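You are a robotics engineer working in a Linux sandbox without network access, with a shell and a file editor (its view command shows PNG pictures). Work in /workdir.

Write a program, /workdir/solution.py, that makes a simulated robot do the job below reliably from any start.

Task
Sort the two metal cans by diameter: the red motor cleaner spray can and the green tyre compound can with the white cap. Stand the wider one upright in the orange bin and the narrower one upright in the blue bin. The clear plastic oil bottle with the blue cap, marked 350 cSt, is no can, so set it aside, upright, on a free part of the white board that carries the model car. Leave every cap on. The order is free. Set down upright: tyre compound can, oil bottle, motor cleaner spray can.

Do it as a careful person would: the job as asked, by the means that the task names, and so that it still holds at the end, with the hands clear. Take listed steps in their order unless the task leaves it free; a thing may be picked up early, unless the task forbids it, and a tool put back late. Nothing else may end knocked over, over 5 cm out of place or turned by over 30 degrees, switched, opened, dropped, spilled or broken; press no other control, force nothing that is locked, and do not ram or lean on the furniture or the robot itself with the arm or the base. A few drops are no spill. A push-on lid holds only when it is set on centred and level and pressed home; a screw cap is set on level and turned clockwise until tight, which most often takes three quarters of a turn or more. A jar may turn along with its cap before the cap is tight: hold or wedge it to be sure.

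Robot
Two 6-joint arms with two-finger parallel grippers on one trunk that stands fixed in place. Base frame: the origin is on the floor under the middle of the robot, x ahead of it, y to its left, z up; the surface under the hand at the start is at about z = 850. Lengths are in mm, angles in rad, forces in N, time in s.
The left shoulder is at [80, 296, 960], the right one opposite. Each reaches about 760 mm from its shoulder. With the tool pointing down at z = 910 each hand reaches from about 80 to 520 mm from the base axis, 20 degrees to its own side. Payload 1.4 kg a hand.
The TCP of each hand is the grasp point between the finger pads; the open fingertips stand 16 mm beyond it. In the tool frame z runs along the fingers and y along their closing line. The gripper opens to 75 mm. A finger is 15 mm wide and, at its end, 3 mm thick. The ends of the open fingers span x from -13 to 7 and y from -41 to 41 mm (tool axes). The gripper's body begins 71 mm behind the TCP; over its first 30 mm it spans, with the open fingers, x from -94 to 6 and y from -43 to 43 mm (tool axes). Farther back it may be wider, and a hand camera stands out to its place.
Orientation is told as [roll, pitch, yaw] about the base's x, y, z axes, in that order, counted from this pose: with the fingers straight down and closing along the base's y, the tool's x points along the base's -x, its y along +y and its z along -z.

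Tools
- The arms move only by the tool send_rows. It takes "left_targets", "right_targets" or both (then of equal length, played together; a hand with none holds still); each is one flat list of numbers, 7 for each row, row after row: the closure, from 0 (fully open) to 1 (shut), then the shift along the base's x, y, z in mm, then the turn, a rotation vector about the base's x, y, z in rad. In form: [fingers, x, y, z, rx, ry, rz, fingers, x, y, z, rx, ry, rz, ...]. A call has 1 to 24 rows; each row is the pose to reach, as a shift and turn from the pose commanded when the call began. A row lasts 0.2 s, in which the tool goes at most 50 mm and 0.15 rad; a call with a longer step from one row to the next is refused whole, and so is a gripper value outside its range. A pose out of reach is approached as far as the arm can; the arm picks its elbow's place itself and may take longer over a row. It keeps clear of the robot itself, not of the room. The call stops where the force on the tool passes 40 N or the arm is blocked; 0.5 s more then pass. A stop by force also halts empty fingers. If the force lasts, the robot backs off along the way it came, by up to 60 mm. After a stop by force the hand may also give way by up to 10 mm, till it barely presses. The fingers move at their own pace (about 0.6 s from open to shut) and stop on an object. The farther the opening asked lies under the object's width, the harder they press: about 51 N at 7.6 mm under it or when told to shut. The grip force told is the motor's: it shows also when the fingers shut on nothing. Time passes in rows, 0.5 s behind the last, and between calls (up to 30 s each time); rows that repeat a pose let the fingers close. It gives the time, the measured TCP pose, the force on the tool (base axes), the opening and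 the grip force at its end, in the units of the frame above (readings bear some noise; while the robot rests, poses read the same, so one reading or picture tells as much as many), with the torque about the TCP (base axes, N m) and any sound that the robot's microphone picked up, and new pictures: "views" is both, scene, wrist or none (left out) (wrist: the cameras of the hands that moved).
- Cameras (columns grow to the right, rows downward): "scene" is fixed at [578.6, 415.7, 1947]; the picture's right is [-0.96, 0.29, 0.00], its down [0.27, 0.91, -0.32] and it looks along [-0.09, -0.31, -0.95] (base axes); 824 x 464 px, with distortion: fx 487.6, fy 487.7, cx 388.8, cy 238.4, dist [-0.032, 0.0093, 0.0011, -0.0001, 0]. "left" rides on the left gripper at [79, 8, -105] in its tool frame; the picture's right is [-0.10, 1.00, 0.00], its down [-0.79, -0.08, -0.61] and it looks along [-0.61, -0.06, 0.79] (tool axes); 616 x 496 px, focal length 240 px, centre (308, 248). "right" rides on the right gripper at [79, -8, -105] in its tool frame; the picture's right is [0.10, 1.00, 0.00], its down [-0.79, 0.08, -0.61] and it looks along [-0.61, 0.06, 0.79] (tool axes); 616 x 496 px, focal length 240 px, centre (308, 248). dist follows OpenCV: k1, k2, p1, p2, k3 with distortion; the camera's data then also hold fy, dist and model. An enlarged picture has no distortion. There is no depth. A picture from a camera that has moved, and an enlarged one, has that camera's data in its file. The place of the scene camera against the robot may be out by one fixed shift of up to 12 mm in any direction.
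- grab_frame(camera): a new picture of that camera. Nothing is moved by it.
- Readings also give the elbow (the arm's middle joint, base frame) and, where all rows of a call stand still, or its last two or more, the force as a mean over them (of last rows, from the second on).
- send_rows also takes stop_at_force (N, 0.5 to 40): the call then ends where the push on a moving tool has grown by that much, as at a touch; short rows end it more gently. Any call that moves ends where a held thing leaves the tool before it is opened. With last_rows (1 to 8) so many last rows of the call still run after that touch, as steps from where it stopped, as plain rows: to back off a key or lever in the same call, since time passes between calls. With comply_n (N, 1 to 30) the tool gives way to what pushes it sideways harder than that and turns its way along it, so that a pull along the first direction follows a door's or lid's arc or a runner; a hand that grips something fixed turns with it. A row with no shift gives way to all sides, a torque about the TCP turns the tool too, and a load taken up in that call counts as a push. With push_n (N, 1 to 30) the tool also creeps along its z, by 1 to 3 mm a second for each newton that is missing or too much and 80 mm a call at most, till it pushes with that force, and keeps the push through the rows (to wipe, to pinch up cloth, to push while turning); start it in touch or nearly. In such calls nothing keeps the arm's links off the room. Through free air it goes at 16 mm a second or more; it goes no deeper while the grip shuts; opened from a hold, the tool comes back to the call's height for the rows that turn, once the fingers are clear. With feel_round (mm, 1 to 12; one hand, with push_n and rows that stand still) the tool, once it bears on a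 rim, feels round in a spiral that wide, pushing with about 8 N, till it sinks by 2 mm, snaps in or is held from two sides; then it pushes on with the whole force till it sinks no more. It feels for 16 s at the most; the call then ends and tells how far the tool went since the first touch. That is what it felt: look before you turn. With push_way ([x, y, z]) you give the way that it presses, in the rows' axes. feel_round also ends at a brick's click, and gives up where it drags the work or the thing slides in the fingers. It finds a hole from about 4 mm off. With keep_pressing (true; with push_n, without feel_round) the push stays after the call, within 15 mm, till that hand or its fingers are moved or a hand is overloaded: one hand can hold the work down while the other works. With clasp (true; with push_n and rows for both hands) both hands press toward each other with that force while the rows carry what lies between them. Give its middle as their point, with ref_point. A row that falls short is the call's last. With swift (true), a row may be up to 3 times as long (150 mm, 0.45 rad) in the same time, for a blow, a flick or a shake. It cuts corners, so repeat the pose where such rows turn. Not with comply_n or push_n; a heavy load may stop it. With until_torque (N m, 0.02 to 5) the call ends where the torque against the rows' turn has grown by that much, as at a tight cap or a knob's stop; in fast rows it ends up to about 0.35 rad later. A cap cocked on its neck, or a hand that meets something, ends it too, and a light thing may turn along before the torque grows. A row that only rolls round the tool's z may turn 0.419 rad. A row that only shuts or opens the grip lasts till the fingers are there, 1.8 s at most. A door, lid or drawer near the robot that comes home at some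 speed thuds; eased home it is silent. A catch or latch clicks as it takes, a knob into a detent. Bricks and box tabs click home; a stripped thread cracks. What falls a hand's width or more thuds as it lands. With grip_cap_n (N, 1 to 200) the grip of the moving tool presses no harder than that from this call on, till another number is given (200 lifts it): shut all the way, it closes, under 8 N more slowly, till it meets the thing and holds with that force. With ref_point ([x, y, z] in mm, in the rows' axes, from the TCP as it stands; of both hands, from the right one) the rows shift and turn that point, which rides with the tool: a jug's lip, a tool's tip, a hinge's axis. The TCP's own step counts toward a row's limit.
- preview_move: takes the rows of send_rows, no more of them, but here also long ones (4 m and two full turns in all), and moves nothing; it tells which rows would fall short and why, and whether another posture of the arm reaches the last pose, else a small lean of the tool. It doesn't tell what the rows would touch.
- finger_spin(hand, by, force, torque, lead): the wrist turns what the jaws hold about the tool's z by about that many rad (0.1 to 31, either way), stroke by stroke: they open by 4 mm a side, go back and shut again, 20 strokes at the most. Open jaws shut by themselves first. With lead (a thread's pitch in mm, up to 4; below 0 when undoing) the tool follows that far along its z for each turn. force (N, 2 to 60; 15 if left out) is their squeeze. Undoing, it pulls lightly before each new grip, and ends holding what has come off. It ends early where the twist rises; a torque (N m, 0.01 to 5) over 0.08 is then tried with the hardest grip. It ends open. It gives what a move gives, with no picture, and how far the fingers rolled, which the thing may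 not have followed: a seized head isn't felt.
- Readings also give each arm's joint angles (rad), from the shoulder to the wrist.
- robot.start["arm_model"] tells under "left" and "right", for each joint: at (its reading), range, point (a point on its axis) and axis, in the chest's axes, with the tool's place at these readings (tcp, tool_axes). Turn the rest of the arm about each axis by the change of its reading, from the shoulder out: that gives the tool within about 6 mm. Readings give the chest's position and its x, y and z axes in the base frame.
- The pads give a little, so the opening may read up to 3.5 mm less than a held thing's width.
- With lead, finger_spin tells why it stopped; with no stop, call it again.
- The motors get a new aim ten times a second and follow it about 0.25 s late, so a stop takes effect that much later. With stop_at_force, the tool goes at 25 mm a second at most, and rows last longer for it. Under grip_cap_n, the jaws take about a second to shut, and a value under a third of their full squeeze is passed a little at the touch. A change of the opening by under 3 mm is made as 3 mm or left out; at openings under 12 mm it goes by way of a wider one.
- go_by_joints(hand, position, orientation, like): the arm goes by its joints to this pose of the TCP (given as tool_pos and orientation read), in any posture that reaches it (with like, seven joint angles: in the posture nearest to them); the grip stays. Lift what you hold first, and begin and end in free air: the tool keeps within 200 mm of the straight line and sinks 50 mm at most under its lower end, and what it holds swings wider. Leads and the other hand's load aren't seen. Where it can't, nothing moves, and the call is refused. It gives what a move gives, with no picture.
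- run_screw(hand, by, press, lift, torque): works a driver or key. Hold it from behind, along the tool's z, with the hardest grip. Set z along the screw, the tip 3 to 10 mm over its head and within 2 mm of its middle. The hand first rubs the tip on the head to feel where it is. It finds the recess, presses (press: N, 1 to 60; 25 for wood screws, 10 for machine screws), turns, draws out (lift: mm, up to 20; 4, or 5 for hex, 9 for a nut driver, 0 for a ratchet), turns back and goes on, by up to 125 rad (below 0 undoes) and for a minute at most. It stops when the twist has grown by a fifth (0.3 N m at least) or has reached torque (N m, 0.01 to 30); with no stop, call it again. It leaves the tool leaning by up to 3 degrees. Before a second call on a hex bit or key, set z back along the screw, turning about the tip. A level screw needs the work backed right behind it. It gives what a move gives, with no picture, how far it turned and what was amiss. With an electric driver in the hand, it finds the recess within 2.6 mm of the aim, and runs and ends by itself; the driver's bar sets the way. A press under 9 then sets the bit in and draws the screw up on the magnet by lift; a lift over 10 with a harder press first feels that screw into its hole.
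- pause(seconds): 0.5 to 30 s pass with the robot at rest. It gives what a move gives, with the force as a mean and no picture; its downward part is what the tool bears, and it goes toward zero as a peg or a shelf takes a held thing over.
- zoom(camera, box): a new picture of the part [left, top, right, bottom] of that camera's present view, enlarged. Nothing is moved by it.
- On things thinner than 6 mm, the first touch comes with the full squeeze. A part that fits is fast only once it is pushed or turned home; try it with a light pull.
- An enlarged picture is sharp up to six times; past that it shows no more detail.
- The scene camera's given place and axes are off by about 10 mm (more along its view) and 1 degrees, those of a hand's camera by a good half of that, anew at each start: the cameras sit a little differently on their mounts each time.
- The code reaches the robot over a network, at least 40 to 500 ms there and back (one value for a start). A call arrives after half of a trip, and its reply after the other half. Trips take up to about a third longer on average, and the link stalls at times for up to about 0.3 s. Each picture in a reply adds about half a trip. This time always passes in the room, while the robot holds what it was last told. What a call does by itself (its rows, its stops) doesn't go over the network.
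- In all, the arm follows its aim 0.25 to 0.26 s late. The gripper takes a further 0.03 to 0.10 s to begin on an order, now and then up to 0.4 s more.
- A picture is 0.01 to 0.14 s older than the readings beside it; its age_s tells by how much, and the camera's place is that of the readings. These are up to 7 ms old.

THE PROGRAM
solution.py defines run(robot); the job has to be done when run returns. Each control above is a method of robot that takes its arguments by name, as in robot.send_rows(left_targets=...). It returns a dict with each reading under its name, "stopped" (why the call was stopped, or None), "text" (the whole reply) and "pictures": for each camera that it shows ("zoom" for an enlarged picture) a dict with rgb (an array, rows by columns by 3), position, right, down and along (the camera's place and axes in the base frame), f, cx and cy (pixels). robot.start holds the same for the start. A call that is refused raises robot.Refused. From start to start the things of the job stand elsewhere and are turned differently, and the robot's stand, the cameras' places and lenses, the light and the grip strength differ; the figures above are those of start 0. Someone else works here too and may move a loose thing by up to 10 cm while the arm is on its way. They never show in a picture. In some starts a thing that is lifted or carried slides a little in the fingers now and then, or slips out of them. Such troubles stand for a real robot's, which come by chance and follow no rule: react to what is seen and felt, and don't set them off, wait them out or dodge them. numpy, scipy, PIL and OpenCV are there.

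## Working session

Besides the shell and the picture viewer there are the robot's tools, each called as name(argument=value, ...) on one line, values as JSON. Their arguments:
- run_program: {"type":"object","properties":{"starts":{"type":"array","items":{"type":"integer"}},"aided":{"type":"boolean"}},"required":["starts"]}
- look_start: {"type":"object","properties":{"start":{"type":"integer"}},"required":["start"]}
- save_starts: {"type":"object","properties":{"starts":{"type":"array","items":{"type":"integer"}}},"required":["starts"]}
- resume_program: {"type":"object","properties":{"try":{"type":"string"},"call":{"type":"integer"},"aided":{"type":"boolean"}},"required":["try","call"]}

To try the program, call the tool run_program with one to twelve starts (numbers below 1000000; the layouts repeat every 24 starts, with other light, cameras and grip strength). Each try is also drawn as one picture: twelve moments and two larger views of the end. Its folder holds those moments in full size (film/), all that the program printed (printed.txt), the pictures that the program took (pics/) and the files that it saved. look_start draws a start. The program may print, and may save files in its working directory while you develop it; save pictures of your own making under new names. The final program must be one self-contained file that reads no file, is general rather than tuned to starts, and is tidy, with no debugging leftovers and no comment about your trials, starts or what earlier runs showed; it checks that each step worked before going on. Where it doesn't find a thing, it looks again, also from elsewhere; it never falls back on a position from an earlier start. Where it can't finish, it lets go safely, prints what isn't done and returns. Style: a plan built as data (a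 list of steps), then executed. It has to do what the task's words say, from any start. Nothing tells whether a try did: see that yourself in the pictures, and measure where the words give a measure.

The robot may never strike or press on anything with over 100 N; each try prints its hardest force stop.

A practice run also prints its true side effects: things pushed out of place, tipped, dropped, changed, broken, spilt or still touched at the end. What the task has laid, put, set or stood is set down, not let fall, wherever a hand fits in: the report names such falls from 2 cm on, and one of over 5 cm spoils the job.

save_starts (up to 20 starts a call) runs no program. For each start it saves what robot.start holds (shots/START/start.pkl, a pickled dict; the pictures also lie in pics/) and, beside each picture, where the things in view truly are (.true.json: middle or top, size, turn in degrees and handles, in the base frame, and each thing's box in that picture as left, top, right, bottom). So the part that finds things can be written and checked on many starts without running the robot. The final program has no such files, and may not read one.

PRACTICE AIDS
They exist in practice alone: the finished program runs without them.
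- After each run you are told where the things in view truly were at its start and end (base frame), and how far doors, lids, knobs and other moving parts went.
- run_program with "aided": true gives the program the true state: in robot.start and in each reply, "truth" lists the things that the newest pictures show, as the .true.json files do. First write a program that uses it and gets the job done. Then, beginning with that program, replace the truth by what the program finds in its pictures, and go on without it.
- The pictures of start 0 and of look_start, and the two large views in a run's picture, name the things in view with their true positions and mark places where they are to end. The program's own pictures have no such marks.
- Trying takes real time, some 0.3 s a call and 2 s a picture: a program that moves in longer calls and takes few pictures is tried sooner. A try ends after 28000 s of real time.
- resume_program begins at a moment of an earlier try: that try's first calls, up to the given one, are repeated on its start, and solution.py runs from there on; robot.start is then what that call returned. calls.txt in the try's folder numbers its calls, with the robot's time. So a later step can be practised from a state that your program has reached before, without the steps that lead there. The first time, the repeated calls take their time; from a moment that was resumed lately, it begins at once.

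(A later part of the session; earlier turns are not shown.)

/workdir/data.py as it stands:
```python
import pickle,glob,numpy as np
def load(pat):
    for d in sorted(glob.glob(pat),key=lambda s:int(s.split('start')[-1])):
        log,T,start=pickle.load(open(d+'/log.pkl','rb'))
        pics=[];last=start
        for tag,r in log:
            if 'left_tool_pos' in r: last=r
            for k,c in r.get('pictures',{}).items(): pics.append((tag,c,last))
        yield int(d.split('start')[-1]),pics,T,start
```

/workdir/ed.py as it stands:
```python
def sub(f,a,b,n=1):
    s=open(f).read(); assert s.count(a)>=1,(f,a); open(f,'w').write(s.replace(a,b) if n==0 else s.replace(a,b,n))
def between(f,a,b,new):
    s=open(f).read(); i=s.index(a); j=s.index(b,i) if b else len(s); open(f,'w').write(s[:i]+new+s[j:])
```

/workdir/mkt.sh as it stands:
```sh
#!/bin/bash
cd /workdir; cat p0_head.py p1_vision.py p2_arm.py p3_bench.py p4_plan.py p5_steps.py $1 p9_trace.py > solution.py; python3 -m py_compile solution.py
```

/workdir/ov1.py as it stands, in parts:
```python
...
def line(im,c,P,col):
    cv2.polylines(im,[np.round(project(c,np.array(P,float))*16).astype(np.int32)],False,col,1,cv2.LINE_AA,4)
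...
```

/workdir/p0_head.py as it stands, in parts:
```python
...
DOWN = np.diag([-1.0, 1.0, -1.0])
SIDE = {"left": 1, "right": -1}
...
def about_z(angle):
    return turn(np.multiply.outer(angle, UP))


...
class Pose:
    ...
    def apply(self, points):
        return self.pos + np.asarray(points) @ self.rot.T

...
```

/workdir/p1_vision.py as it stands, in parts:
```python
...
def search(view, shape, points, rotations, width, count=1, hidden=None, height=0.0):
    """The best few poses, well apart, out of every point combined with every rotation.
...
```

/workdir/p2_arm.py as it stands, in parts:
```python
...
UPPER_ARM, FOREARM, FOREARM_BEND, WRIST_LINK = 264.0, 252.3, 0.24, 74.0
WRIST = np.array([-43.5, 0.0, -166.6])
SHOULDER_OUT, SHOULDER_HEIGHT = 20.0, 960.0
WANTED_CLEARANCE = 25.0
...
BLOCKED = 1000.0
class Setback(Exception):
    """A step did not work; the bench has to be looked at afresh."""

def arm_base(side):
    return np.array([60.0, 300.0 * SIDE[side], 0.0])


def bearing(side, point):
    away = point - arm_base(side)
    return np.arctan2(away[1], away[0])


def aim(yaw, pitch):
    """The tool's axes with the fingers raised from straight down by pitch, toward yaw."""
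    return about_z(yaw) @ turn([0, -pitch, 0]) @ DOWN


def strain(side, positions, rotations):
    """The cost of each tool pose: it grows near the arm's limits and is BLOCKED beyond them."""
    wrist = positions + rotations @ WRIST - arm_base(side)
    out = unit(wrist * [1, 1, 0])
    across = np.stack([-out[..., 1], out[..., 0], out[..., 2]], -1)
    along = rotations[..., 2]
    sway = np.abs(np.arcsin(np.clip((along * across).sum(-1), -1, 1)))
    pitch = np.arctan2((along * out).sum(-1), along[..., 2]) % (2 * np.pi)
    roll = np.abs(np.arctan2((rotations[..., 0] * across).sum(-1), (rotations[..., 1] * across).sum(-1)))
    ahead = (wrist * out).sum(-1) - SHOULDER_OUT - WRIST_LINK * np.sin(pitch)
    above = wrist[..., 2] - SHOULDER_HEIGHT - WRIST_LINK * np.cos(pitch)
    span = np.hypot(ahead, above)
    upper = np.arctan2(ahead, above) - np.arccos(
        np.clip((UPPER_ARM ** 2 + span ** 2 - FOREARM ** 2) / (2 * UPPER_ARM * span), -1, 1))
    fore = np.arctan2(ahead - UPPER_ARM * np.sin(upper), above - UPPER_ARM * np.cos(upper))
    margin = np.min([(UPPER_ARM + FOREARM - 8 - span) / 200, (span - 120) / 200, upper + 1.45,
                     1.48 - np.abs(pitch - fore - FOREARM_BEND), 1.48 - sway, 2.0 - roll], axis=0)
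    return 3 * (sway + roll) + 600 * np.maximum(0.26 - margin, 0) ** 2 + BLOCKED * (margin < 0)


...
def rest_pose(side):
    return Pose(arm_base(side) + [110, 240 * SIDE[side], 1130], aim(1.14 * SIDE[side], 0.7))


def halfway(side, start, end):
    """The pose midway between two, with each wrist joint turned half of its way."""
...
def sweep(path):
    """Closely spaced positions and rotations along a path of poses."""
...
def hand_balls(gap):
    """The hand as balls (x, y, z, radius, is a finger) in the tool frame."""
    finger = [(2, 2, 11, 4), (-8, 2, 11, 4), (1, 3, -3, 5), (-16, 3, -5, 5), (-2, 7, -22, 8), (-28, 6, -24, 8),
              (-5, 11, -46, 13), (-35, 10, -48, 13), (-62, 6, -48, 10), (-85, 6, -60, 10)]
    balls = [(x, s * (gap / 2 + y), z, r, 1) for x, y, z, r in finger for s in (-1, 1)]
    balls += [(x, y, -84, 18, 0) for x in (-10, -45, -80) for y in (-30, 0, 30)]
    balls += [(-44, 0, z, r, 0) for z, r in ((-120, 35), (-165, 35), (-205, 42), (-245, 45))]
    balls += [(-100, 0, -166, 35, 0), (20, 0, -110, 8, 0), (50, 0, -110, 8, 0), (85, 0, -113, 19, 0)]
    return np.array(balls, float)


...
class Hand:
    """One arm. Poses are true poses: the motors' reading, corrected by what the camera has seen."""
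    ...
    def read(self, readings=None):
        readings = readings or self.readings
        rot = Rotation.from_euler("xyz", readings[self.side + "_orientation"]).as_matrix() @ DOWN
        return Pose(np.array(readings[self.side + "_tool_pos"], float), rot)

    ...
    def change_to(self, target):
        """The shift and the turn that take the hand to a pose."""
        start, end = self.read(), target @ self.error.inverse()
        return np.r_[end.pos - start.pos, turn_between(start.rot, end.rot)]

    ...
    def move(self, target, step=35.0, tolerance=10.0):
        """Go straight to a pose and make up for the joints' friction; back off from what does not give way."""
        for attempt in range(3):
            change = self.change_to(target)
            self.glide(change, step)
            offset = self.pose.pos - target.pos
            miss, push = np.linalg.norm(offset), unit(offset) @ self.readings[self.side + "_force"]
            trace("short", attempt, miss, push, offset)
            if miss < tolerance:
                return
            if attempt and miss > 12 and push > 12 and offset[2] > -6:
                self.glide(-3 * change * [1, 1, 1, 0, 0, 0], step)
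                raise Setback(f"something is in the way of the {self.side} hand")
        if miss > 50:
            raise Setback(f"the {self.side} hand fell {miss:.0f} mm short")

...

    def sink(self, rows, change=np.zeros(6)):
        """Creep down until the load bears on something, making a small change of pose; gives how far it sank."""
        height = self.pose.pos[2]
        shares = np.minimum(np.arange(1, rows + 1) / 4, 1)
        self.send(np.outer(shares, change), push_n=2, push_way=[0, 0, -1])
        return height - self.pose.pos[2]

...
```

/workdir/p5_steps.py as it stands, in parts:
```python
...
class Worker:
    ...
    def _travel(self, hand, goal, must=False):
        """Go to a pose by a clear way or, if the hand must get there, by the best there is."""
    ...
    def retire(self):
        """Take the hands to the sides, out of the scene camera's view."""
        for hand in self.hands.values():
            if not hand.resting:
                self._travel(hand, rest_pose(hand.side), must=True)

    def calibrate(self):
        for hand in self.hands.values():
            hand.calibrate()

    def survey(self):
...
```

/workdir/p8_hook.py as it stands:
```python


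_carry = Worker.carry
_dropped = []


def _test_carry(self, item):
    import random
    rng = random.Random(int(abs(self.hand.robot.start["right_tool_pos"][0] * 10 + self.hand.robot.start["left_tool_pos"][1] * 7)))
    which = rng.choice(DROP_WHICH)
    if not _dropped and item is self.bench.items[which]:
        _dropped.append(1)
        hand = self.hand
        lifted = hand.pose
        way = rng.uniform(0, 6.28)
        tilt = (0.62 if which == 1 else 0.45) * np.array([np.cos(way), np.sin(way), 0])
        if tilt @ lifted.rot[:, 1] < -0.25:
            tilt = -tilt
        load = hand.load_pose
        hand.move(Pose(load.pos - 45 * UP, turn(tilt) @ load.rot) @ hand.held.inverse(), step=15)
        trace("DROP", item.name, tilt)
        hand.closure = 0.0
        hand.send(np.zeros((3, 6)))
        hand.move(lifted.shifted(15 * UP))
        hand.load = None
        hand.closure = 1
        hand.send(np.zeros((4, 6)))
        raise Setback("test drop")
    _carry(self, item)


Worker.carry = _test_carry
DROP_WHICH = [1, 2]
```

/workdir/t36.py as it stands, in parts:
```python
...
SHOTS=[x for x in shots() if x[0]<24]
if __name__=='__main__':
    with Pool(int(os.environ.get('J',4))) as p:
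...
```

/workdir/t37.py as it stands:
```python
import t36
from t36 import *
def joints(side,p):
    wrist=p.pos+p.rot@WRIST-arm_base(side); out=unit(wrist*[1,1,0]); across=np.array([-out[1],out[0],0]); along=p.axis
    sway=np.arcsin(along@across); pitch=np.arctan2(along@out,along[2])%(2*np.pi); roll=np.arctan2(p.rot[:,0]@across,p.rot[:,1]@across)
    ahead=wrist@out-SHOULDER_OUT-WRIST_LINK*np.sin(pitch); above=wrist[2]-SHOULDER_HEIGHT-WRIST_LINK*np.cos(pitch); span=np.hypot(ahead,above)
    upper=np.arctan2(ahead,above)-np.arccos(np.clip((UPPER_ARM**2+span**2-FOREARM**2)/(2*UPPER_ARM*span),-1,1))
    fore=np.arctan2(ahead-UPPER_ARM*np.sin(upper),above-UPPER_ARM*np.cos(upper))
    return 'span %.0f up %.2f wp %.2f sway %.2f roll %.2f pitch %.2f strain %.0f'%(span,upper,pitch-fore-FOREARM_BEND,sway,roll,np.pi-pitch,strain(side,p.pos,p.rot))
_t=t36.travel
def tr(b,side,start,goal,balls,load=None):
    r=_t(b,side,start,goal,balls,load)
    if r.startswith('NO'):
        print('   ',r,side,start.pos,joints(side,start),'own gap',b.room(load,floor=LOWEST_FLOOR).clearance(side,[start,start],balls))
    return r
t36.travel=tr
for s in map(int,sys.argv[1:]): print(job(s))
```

```bash
cd /workdir && cat p0_head.py p1_vision.py p2_arm.py > solution.py; cat >> solution.py <<'E'

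trace = lambda *a: None
def run(robot):
    import pickle
    s = dict(robot.start)
    rng = np.random.default_rng(0)
    out = []
    while len(out) < 1200:
        side = "left" if len(out) % 4 else "right"
        h = Hand(robot, side, s)
        pos = np.array([rng.uniform(150, 400), rng.uniform(-200, 600) * SIDE[side], rng.uniform(880, 1130)])
        b = bearing(side, pos)
        rot = about_z(b) @ Rotation.from_euler("YXZ", [-rng.uniform(-0.3, 1.7), rng.normal(0, 0.5), rng.normal(0, 0.7)]).as_matrix() @ DOWN
        p = Pose(pos, rot)
        if strain(side, p.pos, p.rot) >= BLOCKED:
            continue
        w = p.apply(WRIST)
        bw = np.clip(bearing(side, w) * SIDE[side], -0.7, 1.2) * SIDE[side]
        safe = Pose(arm_base(side) + [400 * np.cos(bw), 400 * np.sin(bw), 1000], aim(bw, 0.8))
        mid = halfway(side, safe, p)
        path = [halfway(side, h.pose, safe), safe, halfway(side, safe, mid), mid, halfway(side, mid, p), p]
        r = robot.preview_move(**{side + "_targets": [float(v) for q in path for v in (0, *h.change_to(q))]})
        out.append((side, [(q.pos, q.rot) for q in path], r["text"]))
    pickle.dump(out, open("probe.pkl", "wb"))
    print(out[0][2]); print({k: v for k, v in r.items() if k not in ("pictures", "truth")})
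E
```

```text
(no output)
```

resume_program(try="032_start120", call=8, aided=true)

```text
start 120: the program ran to its end; ended at 629 s after 1200 calls; force stops 0; side effects: none; picture: runs/034_start120/film.png
truly, at the start (base frame, mm): tyre compound can middle [527.0, -30.0, 897.0], turned -90.0 degrees; parts bin middle [376.0, -71.0, 875.0], turned 170.0 degrees; damper oil bottle middle [482.0, 118.0, 905.0], turned -22.0 degrees; set-up board middle [808.0, 150.0, 860.0], turned -90.0 degrees; motor cleaner can middle [436.0, 276.0, 939.0], turned 75.0 degrees; parts bin middle [412.0, 442.0, 875.0], turned 19.0 degrees; measuring cup middle [380.0, 170.0, 879.0], turned -90.0 degrees; oil bottle cap middle [482.0, 118.0, 955.0], turned -22.0 degrees; dusting brush middle [638.0, -344.0, 858.0], turned -20.0 degrees; spur gear middle [660.0, -204.0, 859.0], turned -90.0 degrees; tools drawer middle [481.0, -450.0, 652.0], slid to 0.0 (shut 0.0, open 380.0); parts tray middle [660.0, -180.0, 863.0], turned -90.0 degrees; spur gear middle [660.0, -154.0, 859.0], turned -90.0 degrees; dauber cap middle [526.0, -30.0, 907.0], turned -90.0 degrees; rear axle middle [649.0, 142.0, 904.0], turned to 0.0 degrees (shut 0.0, open 360.0); sponge middle [750.0, -450.0, 869.0]
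truly, at the end (base frame, mm): tyre compound can middle [527.0, -30.0, 897.0], turned -90.0 degrees; parts bin middle [376.0, -71.0, 875.0], turned 170.0 degrees; damper oil bottle middle [482.0, 118.0, 905.0], turned -22.0 degrees; set-up board middle [808.0, 150.0, 860.0], turned -90.0 degrees; motor cleaner can middle [436.0, 276.0, 939.0], turned 75.0 degrees; parts bin middle [412.0, 442.0, 875.0], turned 19.0 degrees
truly, parts that move: tools drawer slides from 0 (shut) to 380 (open) mm: 0 at the start, 0 to 0 on the way, 0 at the end; rear axle turns from 0 (shut) to 360 (open) degrees: 0 at the start, 0 to 0 on the way, 0 at the end; tyres drawer slides from 0 (shut) to 380 (open) mm: 0 at the start, 0 to 0 on the way, 0 at the end
every row is in reach
{'stopped': None, 'text': 'every row is in reach', 'every row is in reach': ''}
```

```bash
cd /workdir && cp runs/034_start120/probe.pkl . && cat > t38.py <<'E'
from dev import *
import re,collections
D=pickle.load(open('probe.pkl','rb'))
c=collections.Counter(); rows=[]
for side,path,text in D:
    m=re.search(r'row ([\d, ]+) \(row (\d+): (.*?); short by ([\d.]+) mm and ([\d.]+)',text)
    p=Pose(*path[-1]); 
    if not m: c['ok' if 'every' in text else text[:80]]+=1; rows.append((side,p,'ok',0,path)); continue
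    c[(m[3],'6' in m[1])]+=1
    rows.append((side,p,m[3] if '6' in m[1] else 'ok',int(m[2]),path))
if __name__=='__main__':
    for k,v in c.most_common(): print(v,k)
    im=np.full((800,1500,3),255,np.uint8)
    for side,p,why,first,path in rows:
        col=(0,160,0) if why=='ok' else (0,0,255) if 'body' in why else (255,0,0)
        w=p.apply(WRIST)*[1,SIDE[side],1]; cam=p.apply([85,0,-113])*[1,SIDE[side],1]
        cv2.circle(im,(int(w[0]+100),int(700-w[1]-100)),2,col,-1)
        r=np.hypot(w[0]-60,w[1]-300); cv2.circle(im,(int(550+r),int(700-(w[2]-850)*1.5)),2,col,-1)
        r=np.hypot(cam[0]-60,cam[1]-300); cv2.circle(im,(int(1020+r),int(700-(cam[2]-850)*1.5)),2,col,-1)
    for x in range(0,500,100):
        for o in (100,550,1020): cv2.line(im,(o+x,0),(o+x,800),(200,200,200)); cv2.putText(im,str(x),(o+x,790),0,.4,(0,0,0))
    for z in range(900,1300,100): cv2.line(im,(550,int(700-(z-850)*1.5)),(1500,int(700-(z-850)*1.5)),(200,200,200)); cv2.putText(im,str(z),(1460,int(700-(z-850)*1.5)),0,.4,(0,0,0))
    for y in range(-200,600,100): cv2.line(im,(0,600-y),(520,600-y),(200,200,200)); cv2.putText(im,str(y),(0,600-y),0,.4,(0,0,0))
    cv2.imwrite('/tmp/probe.png',im)
E
python3 t38.py
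```

```text
1119 ok
44 ("the arm would meet the robot's body", True)
25 ('joint 4 at its end (1 is at the shoulder)', True)
4 ('joint 6 at its end (1 is at the shoulder)', True)
4 ('the arm would meet the other arm', True)
3 ('joint 4, 6 at its end (1 is at the shoulder)', True)
1 ("the arm can't take that pose from this posture", True)
```

View /tmp/probe.png

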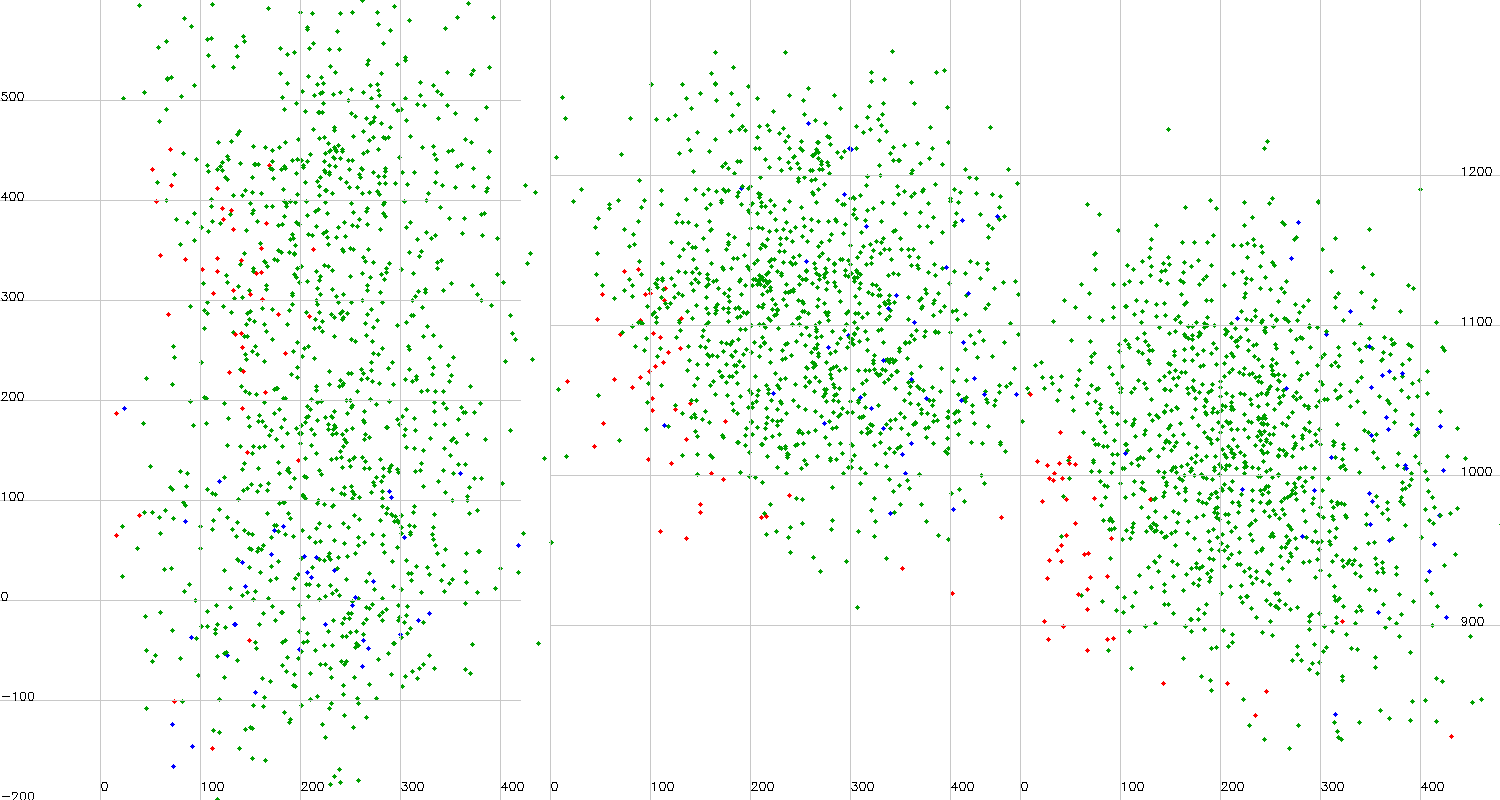

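```bash
cd /workdir && cat > /tmp/q.py <<'E'
from t38 import *
src=open('t37.py').read(); exec(src[src.index('def joints'):src.index('_t=')])
for (side,p,why,first,path),d in zip(rows,D):
    if why!='ok':
        cam=p.apply([85,0,-113])*[1,SIDE[side],1]; r=np.hypot(cam[0]-60,cam[1]-300)
        if 'body' in why and r<75: continue
        print(side[0],first,why[:22].ljust(22),re.search(r'short by (.*? rad)',d[2])[1][:22],'tcp',(p.pos*[1,SIDE[side],1]).round(),'cam',cam.round(),'r%.0f'%r,joints(side,p))
E
PYTHONPATH=. python3 /tmp/q.py | sort -k3,5 | cut -c1-210
```

```text
Traceback (most recent call last):
  File "/tmp/q.py", line 1, in <module>
    from t38 import *
  File "/workdir/t38.py", line 1, in <module>
    from dev import *
  File "/workdir/dev.py", line 2, in <module>
    exec(''.join(open('/workdir/'+f).read() for f in ('p0_head.py','p1_vision.py','p2_arm.py','p3_bench.py','p4_plan.py','p5_steps.py'))); trace=lambda *a:None
    ~~~~^^^^^^^^^^^^^^^^^^^^^^^^^^^^^^^^^^^^^^^^^^^^^^^^^^^^^^^^^^^^^^^^^^^^^^^^^^^^^^^^^^^^^^^^^^^^^^^^^^^^^^^^^^^^^^^^^^^^^^^^^^^^^^^^^
  File "<string>", line 9, in <module>
ModuleNotFoundError: No module named 'cv2'
```

```bash
cd /workdir && cp /tmp/q.py t39.py && python3 t39.py | sort -k3,5 | cut -c1-210
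```

```text
l 6 joint 4 at its end (1  12.0 mm and 3.351 rad tcp [365.  10. 921.] cam [ 400.   93. 1030.] r398 span 434 up 0.53 wp 1.11 sway 0.00 roll 1.25 pitch 0.12 strain 4
l 6 joint 4 at its end (1  17.0 mm and 3.438 rad tcp [300.  50. 977.] cam [382. 164. 988.] r350 span 410 up 0.33 wp 1.41 sway -0.84 roll 1.72 pitch -0.14 strain 29
l 6 joint 4 at its end (1  18.0 mm and 3.508 rad tcp [270. -15. 975.] cam [349. 102. 967.] r351 span 308 up -0.02 wp 0.49 sway -0.93 roll 1.38 pitch 0.57 strain 7
l 6 joint 4 at its end (1  23.0 mm and 3.63 rad tcp [223.  14. 963.] cam [292. 138. 959.] r283 span 343 up 0.10 wp 0.96 sway -0.95 roll 1.23 pitch 0.15 strain 7
l 6 joint 4 at its end (1  26.0 mm and 3.718 rad tcp [246. -54. 950.] cam [ 313.   34. 1039.] r367 span 462 up 0.58 wp 1.38 sway -0.27 roll 1.04 pitch 0.01 strain 18
l 6 joint 4 at its end (1  27.0 mm and 3.683 rad tcp [388. -87. 962.] cam [459.  28. 923.] r483 span 398 up 0.51 wp 0.33 sway -1.14 roll 1.23 pitch 0.68 strain 7
l 6 joint 4 at its end (1  28.0 mm and 3.718 rad tcp [224. -40. 945.] cam [264.  88. 990.] r294 span 275 up -0.12 wp 0.25 sway -0.14 roll 1.03 pitch 0.75 strain 4
l 6 joint 4 at its end (1  30.0 mm and 3.822 rad tcp [ 209.  -23. 1058.] cam [ 299.   73. 1109.] r330 span 414 up 0.04 wp 1.22 sway -0.49 roll 1.40 pitch 0.36 strain 6
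l 6 joint 4 at its end (1  32.0 mm and 3.56 rad tcp [ 275. -123.  916.] cam [356.  -7. 905.] r427 span 288 up 0.29 wp -0.32 sway -0.75 roll 1.17 pitch 0.97 strain 6
l 6 joint 4 at its end (1  34.0 mm and 3.875 rad tcp [ 262. -131.  989.] cam [331. -13. 954.] r414 span 250 up 0.14 wp -0.73 sway -0.60 roll 0.99 pitch 1.37 strain 5
l 6 joint 4 at its end (1  34.0 mm and 4.014 rad tcp [ 234.  -76. 1067.] cam [ 300.   47. 1086.] r349 span 350 up -0.13 wp 0.50 sway -0.43 roll 1.17 pitch 0.88 strain 5
l 6 joint 4 at its end (1  35.0 mm and 3.875 rad tcp [ 225. -101.  947.] cam [279.  25. 983.] r352 span 365 up 0.22 wp 0.53 sway -0.41 roll 0.89 pitch 0.58 strain 4
l 6 joint 4 at its end (1  35.0 mm and 4.189 rad tcp [ 187.   25. 1063.] cam [ 223.  155. 1104.] r218 span 303 up -0.52 wp 0.69 sway -0.02 roll 1.03 pitch 0.84 strain 3
l 6 joint 4 at its end (1  46.0 mm and 3.944 rad tcp [ 199. -148. 1089.] cam [ 287.  -54. 1032.] r420 span 433 up 0.35 wp 0.66 sway -1.26 roll 0.83 pitch 0.73 strain 7
l 6 joint 4 at its end (1  48.0 mm and 3.979 rad tcp [ 157. -125.  915.] cam [ 183.  -47. 1030.] r368 span 428 up 0.56 wp 0.95 sway 0.32 roll 0.91 pitch 0.20 strain 4
l 6 joint 4 at its end (1  48.0 mm and 4.067 rad tcp [ 167. -101. 1122.] cam [ 262.  -10. 1069.] r370 span 243 up -0.30 wp -0.56 sway -0.71 roll 0.93 pitch 1.61 strain 5
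l 6 joint 4 at its end (1  49.0 mm and 3.944 rad tcp [ 181. -175. 1031.] cam [256. -71. 973.] r419 span 370 up 0.30 wp -0.02 sway -1.10 roll 0.47 pitch 1.08 strain 5
l 6 joint 4 at its end (1  49.0 mm and 4.206 rad tcp [ 201. -167. 1005.] cam [ 253.  -35. 1004.] r386 span 280 up 0.09 wp -0.43 sway -0.03 roll 1.11 pitch 1.25 strain 3
l 6 joint 4 at its end (1  51.0 mm and 4.136 rad tcp [ 205. -185. 1066.] cam [ 262.  -72. 1003.] r424 span 365 up 0.23 wp -0.17 sway -0.93 roll 0.33 pitch 1.27 strain 4
l 6 joint 4 at its end (1  53.0 mm and 3.962 rad tcp [ 153. -158.  886.] cam [204. -28. 908.] r358 span 306 up 0.30 wp -0.12 sway -0.14 roll 0.76 pitch 0.85 strain 3
r 5 joint 4 at its end (1  38.0 mm and 3.421 rad tcp [ 232. -150.  924.] cam [354. -84. 953.] r483 span 293 up 0.33 wp -0.23 sway 0.89 roll -1.93 pitch 0.87 strain 29
r 6 joint 4 at its end (1  26.0 mm and 4.154 rad tcp [ 267.   22. 1092.] cam [ 288.  139. 1169.] r279 span 387 up -0.18 wp 1.00 sway -0.04 roll -1.21 pitch 0.63 strain 4
r 6 joint 4 at its end (1  32.0 mm and 3.84 rad tcp [ 223.  -73. 1023.] cam [ 298.   42. 1059.] r351 span 365 up -0.00 wp 0.68 sway 0.45 roll -1.21 pitch 0.65 strain 5
r 6 joint 4 at its end (1  33.0 mm and 3.91 rad tcp [196. -43. 975.] cam [ 211.   33. 1094.] r307 span 373 up 0.19 wp 0.92 sway -0.43 roll -1.07 pitch 0.26 strain 5
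r 6 joint 4 at its end (1  36.0 mm and 3.997 rad tcp [ 170.   12. 1047.] cam [ 234.   91. 1145.] r272 span 425 up 0.09 wp 1.43 sway 0.09 roll -1.08 pitch 0.17 strain 31
l 6 joint 4, 6 at its end  34.0 mm and 3.508 rad tcp [164.  11. 917.] cam [199. 126. 990.] r223 span 221 up -0.28 wp 0.27 sway 0.21 roll 1.03 pitch 0.65 strain 4
l 6 joint 4, 6 at its end  9.0 mm and 2.862 rad tcp [366.  20. 937.] cam [ 368.   73. 1068.] r382 span 364 up 0.30 wp 0.71 sway 0.43 roll 1.54 pitch 0.31 strain 6
r 6 joint 4, 6 at its end  32.0 mm and 3.526 rad tcp [212. -57. 893.] cam [267.  62. 840.] r316 span 287 up 0.36 wp -0.05 sway 1.27 roll -0.68 pitch 0.63 strain 7
l 6 joint 6 at its end (1  28.0 mm and 3.403 rad tcp [224.   7. 890.] cam [ 266.   66. 1012.] r311 span 400 up 0.48 wp 1.15 sway 0.06 roll 0.91 pitch -0.10 strain 3
r 6 joint 6 at its end (1  21.0 mm and 3.159 rad tcp [261. 123. 919.] cam [ 279.  147. 1058.] r267 span 349 up 0.28 wp 1.22 sway -0.36 roll -0.99 pitch -0.25 strain 4
r 6 joint 6 at its end (1  23.0 mm and 3.089 rad tcp [250.  19. 886.] cam [ 246.    1. 1026.] r352 span 428 up 0.80 wp 1.44 sway -0.58 roll -0.85 pitch -0.52 strain 33
r 6 joint 6 at its end (1  36.0 mm and 3.299 rad tcp [153. 129. 936.] cam [ 151.  246. 1014.] r106 span 149 up -0.80 wp 0.63 sway -0.79 roll -0.81 pitch 0.52 strain 13
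l 6 the arm can't take tha 39.0 mm and 4.119 rad tcp [ 391. -175. 1032.] cam [ 450.  -48. 1014.] r523 span 331 up 0.44 wp -0.82 sway -0.49 roll 1.33 pitch 1.53 strain 5
l 5 the arm would meet the 8.0 mm and 0.035 rad tcp [ 263. -161.  889.] cam [ 142. -124.  826.] r432 span 259 up 0.63 wp -1.30 sway 0.64 roll -0.62 pitch 1.48 strain 7
l 6 the arm would meet the 11.0 mm and 0.035 rad tcp [248. 225. 955.] cam [107. 221. 957.] r92 span 189 up -0.94 wp 0.67 sway 0.54 roll -0.54 pitch 0.77 strain 3
l 6 the arm would meet the 14.0 mm and 0.035 rad tcp [214. 172. 886.] cam [ 88. 217. 932.] r88 span 169 up -0.68 wp 0.52 sway 0.14 roll -0.41 pitch 0.59 strain 2
l 6 the arm would meet the 15.0 mm and 0.07 rad tcp [193. 329. 940.] cam [ 99. 425. 984.] r131 span 205 up -0.99 wp 1.21 sway -0.57 roll 1.52 pitch 0.35 strain 6
l 6 the arm would meet the 18.0 mm and 0.07 rad tcp [198. -13. 893.] cam [123. 103. 861.] r207 span 127 up 0.05 wp -1.04 sway -0.51 roll -0.52 pitch 1.24 strain 34
l 6 the arm would meet the 20.0 mm and 0.052 rad tcp [161. 371. 882.] cam [ 20. 378. 890.] r88 span 133 up -1.13 wp 1.25 sway -0.88 roll 1.67 pitch 0.16 strain 31
l 6 the arm would meet the 28.0 mm and 0.087 rad tcp [155. -22. 932.] cam [ 63.  53. 855.] r247 span 152 up 0.12 wp -1.17 sway 1.16 roll -0.02 pitch 1.40 strain 10
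l 6 the arm would meet the 4.0 mm and 0.017 rad tcp [155. 225. 898.] cam [128. 364. 891.] r94 span 215 up 0.04 wp 1.39 sway -0.87 roll 1.78 pitch -0.80 strain 25
l 6 the arm would meet the 45.0 mm and 0.157 rad tcp [168. -13. 913.] cam [ 76.  65. 839.] r236 span 126 up 0.13 wp -1.27 sway 0.99 roll -0.10 pitch 1.39 strain 35
l 6 the arm would meet the 46.0 mm and 4.171 rad tcp [ 170. -132. 1041.] cam [ 261.  -29. 1006.] r386 span 193 up 0.09 wp -1.26 sway -0.39 roll 1.25 pitch 1.69 strain 6
l 6 the arm would meet the 52.0 mm and 0.279 rad tcp [ 273. -195.  933.] cam [ 157. -206.  853.] r515 span 358 up 0.76 wp -1.07 sway 1.28 roll -0.36 pitch 1.60 strain 7
l 6 the arm would meet the 59.0 mm and 4.485 rad tcp [ 157. -190.  987.] cam [224. -75. 936.] r409 span 252 up 0.24 wp -0.94 sway -0.28 roll 0.81 pitch 1.48 strain 3
l 6 the arm would meet the 9.0 mm and 0.035 rad tcp [293. 388. 887.] cam [155. 408. 861.] r144 span 143 up -0.37 wp 0.01 sway -0.98 roll 0.57 pitch 0.68 strain 17
r 6 the arm would meet the 12.0 mm and 0.052 rad tcp [ 243. -124.  898.] cam [170.  -3. 902.] r322 span 311 up 0.74 wp -0.99 sway -1.14 roll -1.23 pitch 1.31 strain 7
r 6 the arm would meet the 16.0 mm and 0.035 rad tcp [ 155. -181.  902.] cam [ 89. -68. 956.] r369 span 448 up 0.69 wp 0.77 sway -0.52 roll 0.08 pitch 0.40 strain 2
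r 6 the arm would meet the 19.0 mm and 0.035 rad tcp [ 166. -139. 1018.] cam [  58.  -63. 1067.] r363 span 500 up 0.72 wp 1.46 sway -0.60 roll 0.58 pitch 0.22 strain 37
```

```bash
cd /workdir && cat > /tmp/e1.py <<'E'
from ed import *
sub('p2_arm.py','''WRIST = np.array([-43.5, 0.0, -166.6])
''','''WRIST, CAMERA = np.array([-43.5, 0.0, -166.6]), np.array([85.0, 0.0, -113.0])
BODY_TOP, BODY_FRONT = (960, 1020, 1100), (155, 115, 20)
''')
sub('p2_arm.py','''    """The cost of each tool pose: it grows near the arm's limits and is BLOCKED beyond them."""''',
'''    """The cost of each tool pose: it grows near the arm's limits and is BLOCKED beyond them, or at the robot's body."""''')
sub('p2_arm.py','''    return 3 * (sway + roll) + 600 * np.maximum(0.26 - margin, 0) ** 2 + BLOCKED * (margin < 0)
''','''    camera = positions + rotations @ CAMERA
    at_body = camera[..., 0] < np.interp(camera[..., 2], BODY_HEIGHTS, BODY_FRONT)
    return 3 * (sway + roll) + 600 * np.maximum(0.26 - margin, 0) ** 2 + BLOCKED * ((margin < 0) | at_body)
''')
sub('p2_arm.py','BODY_TOP, BODY_FRONT','BODY_HEIGHTS, BODY_FRONT')
sub('p2_arm.py','(85, 0, -113, 19, 0)]','(*CAMERA, 19, 0)]')
sub('p2_arm.py','''def arm_base(side):''','''class Stuck(Setback):
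    """The arm cannot go on from its present posture."""


def arm_base(side):''')
sub('p2_arm.py','''raise Setback(f"the {self.side} hand fell''','''raise Stuck(f"the {self.side} hand fell''')
sub('p2_arm.py','''    def sink(self''','''    def unwind(self, target):
        """Go to a pose by the joints, in a posture like the one at the start."""
        angles = Rotation.from_matrix(target.rot @ DOWN).as_euler("xyz")
        like = self.robot.start[self.side + "_joint angles"]
        self.readings.update(self.robot.go_by_joints(
            hand=self.side, position=target.pos.tolist(), orientation=angles.tolist(), like=like))

    def sink(self''')
sub('p5_steps.py','''            if not hand.resting:
                self._travel(hand, rest_pose(hand.side), must=True)
''','''            try:
                if not hand.resting:
                    self._travel(hand, rest_pose(hand.side), must=True)
            except Stuck:
                trace("UNWIND", hand.side)
                hand.unwind(rest_pose(hand.side))
''')
E
PYTHONPATH=. python3 /tmp/e1.py; cat > t40.py <<'E'
from t38 import *
n=0
for (side,p,why,first,path),d in zip(rows,D):
    P,R=sweep([Pose(*q) for q in path[1:]]); blocked=(strain(side,P,R)>=BLOCKED).any()
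    n+=blocked and why=='ok'
    if 'body' in why and not blocked: print(side,re.search(r'short by (.*? rad)',d[2])[1],p.pos.round(),p.apply(CAMERA).round())
print('ok but blocked',n)
# camera positions in real runs
import json
rec=[]
for f in glob.glob('runs/029_start*/pics/*_left.json')+glob.glob('runs/029_start*/pics/*_right.json')+glob.glob('runs/028_start*/pics/*_left.json')+glob.glob('runs/028_start*/pics/*_right.json'):
    c=np.array(json.load(open(f))['position']); rec.append((c[0]-np.interp(c[2],BODY_HEIGHTS,BODY_FRONT),c.round().tolist(),f))
for r in sorted(rec)[:12]: print(r)
E
python3 t40.py
```

```text
left 52.0 mm and 0.279 rad [ 273. -195.  933.] [ 157. -206.  853.]
right 12.0 mm and 0.052 rad [243. 124. 898.] [170.   3. 902.]
ok but blocked 127
(np.float64(46.633333333333354), [182.0, -592.0, 989.0], 'runs/028_start105/pics/000_right.json')
(np.float64(47.287499999999994), [161.0, -132.0, 1021.0], 'runs/028_start101/pics/074_right.json')
(np.float64(50.03333333333333), [185.0, -593.0, 990.0], 'runs/028_start249/pics/000_right.json')
(np.float64(58.099999999999994), [193.0, -584.0, 990.0], 'runs/029_start112/pics/000_right.json')
(np.float64(58.69999999999999), [214.0, -167.0, 959.0], 'runs/028_start101/pics/079_right.json')
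(np.float64(62.0), [217.0, -168.0, 928.0], 'runs/028_start101/pics/082_right.json')
(np.float64(62.69999999999999), [218.0, -168.0, 928.0], 'runs/028_start101/pics/084_right.json')
(np.float64(63.999999999999986), [184.0, -8.0, 1012.0], 'runs/029_start98/pics/082_right.json')
(np.float64(65.83333333333333), [184.0, -10.0, 1016.0], 'runs/028_start98/pics/082_right.json')
(np.float64(66.26666666666671), [221.0, -65.0, 961.0], 'runs/029_start98/pics/087_right.json')
(np.float64(66.30000000000001), [221.0, -64.0, 933.0], 'runs/029_start98/pics/091_right.json')
(np.float64(66.9), [222.0, -64.0, 933.0], 'runs/028_start98/pics/090_right.json')
```

```bash
cd /workdir && export OMP_NUM_THREADS=1 OPENBLAS_NUM_THREADS=1; cp /tmp/t31.out /tmp/t31.old; (python3 t31.py > /tmp/t31.out 2>&1 &) ; J=1 timeout 560 python3 t36.py 0 90 > /tmp/t36.out; wc -l /tmp/t36.out; grep -E "NO" /tmp/t36.out; grep -vc GOAL /tmp/t36.out; diff <(cut -c1-2,8- /tmp/t31.old) <(cut -c1-2,8- /tmp/t31.out)
```

```text
86 /tmp/t36.out
  9 L 9 mot [485.  10.]   2s r c116 ok ok w25 NO(-215) up | r c0 ok ok w25 ok GOAL
 26 L 4 oil [445. 237.]  12s l c389 ok ok w3 ok lie | l c196 ok ok w10 NO(-215) up | l c14 ok ok w6 ok GOAL
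 41 L21 mot [515.  70.]   4s r c129 ok ok w25 NO(-227) up | l c0 ok ok w25 ok GOAL
1
```

```bash
cd /workdir && sed -i 's/^DROP_WHICH.*/DROP_WHICH = [0, 1, 2]/' p8_hook.py && ./mkt.sh p8_hook.py && echo ok
```

```text
ok
```

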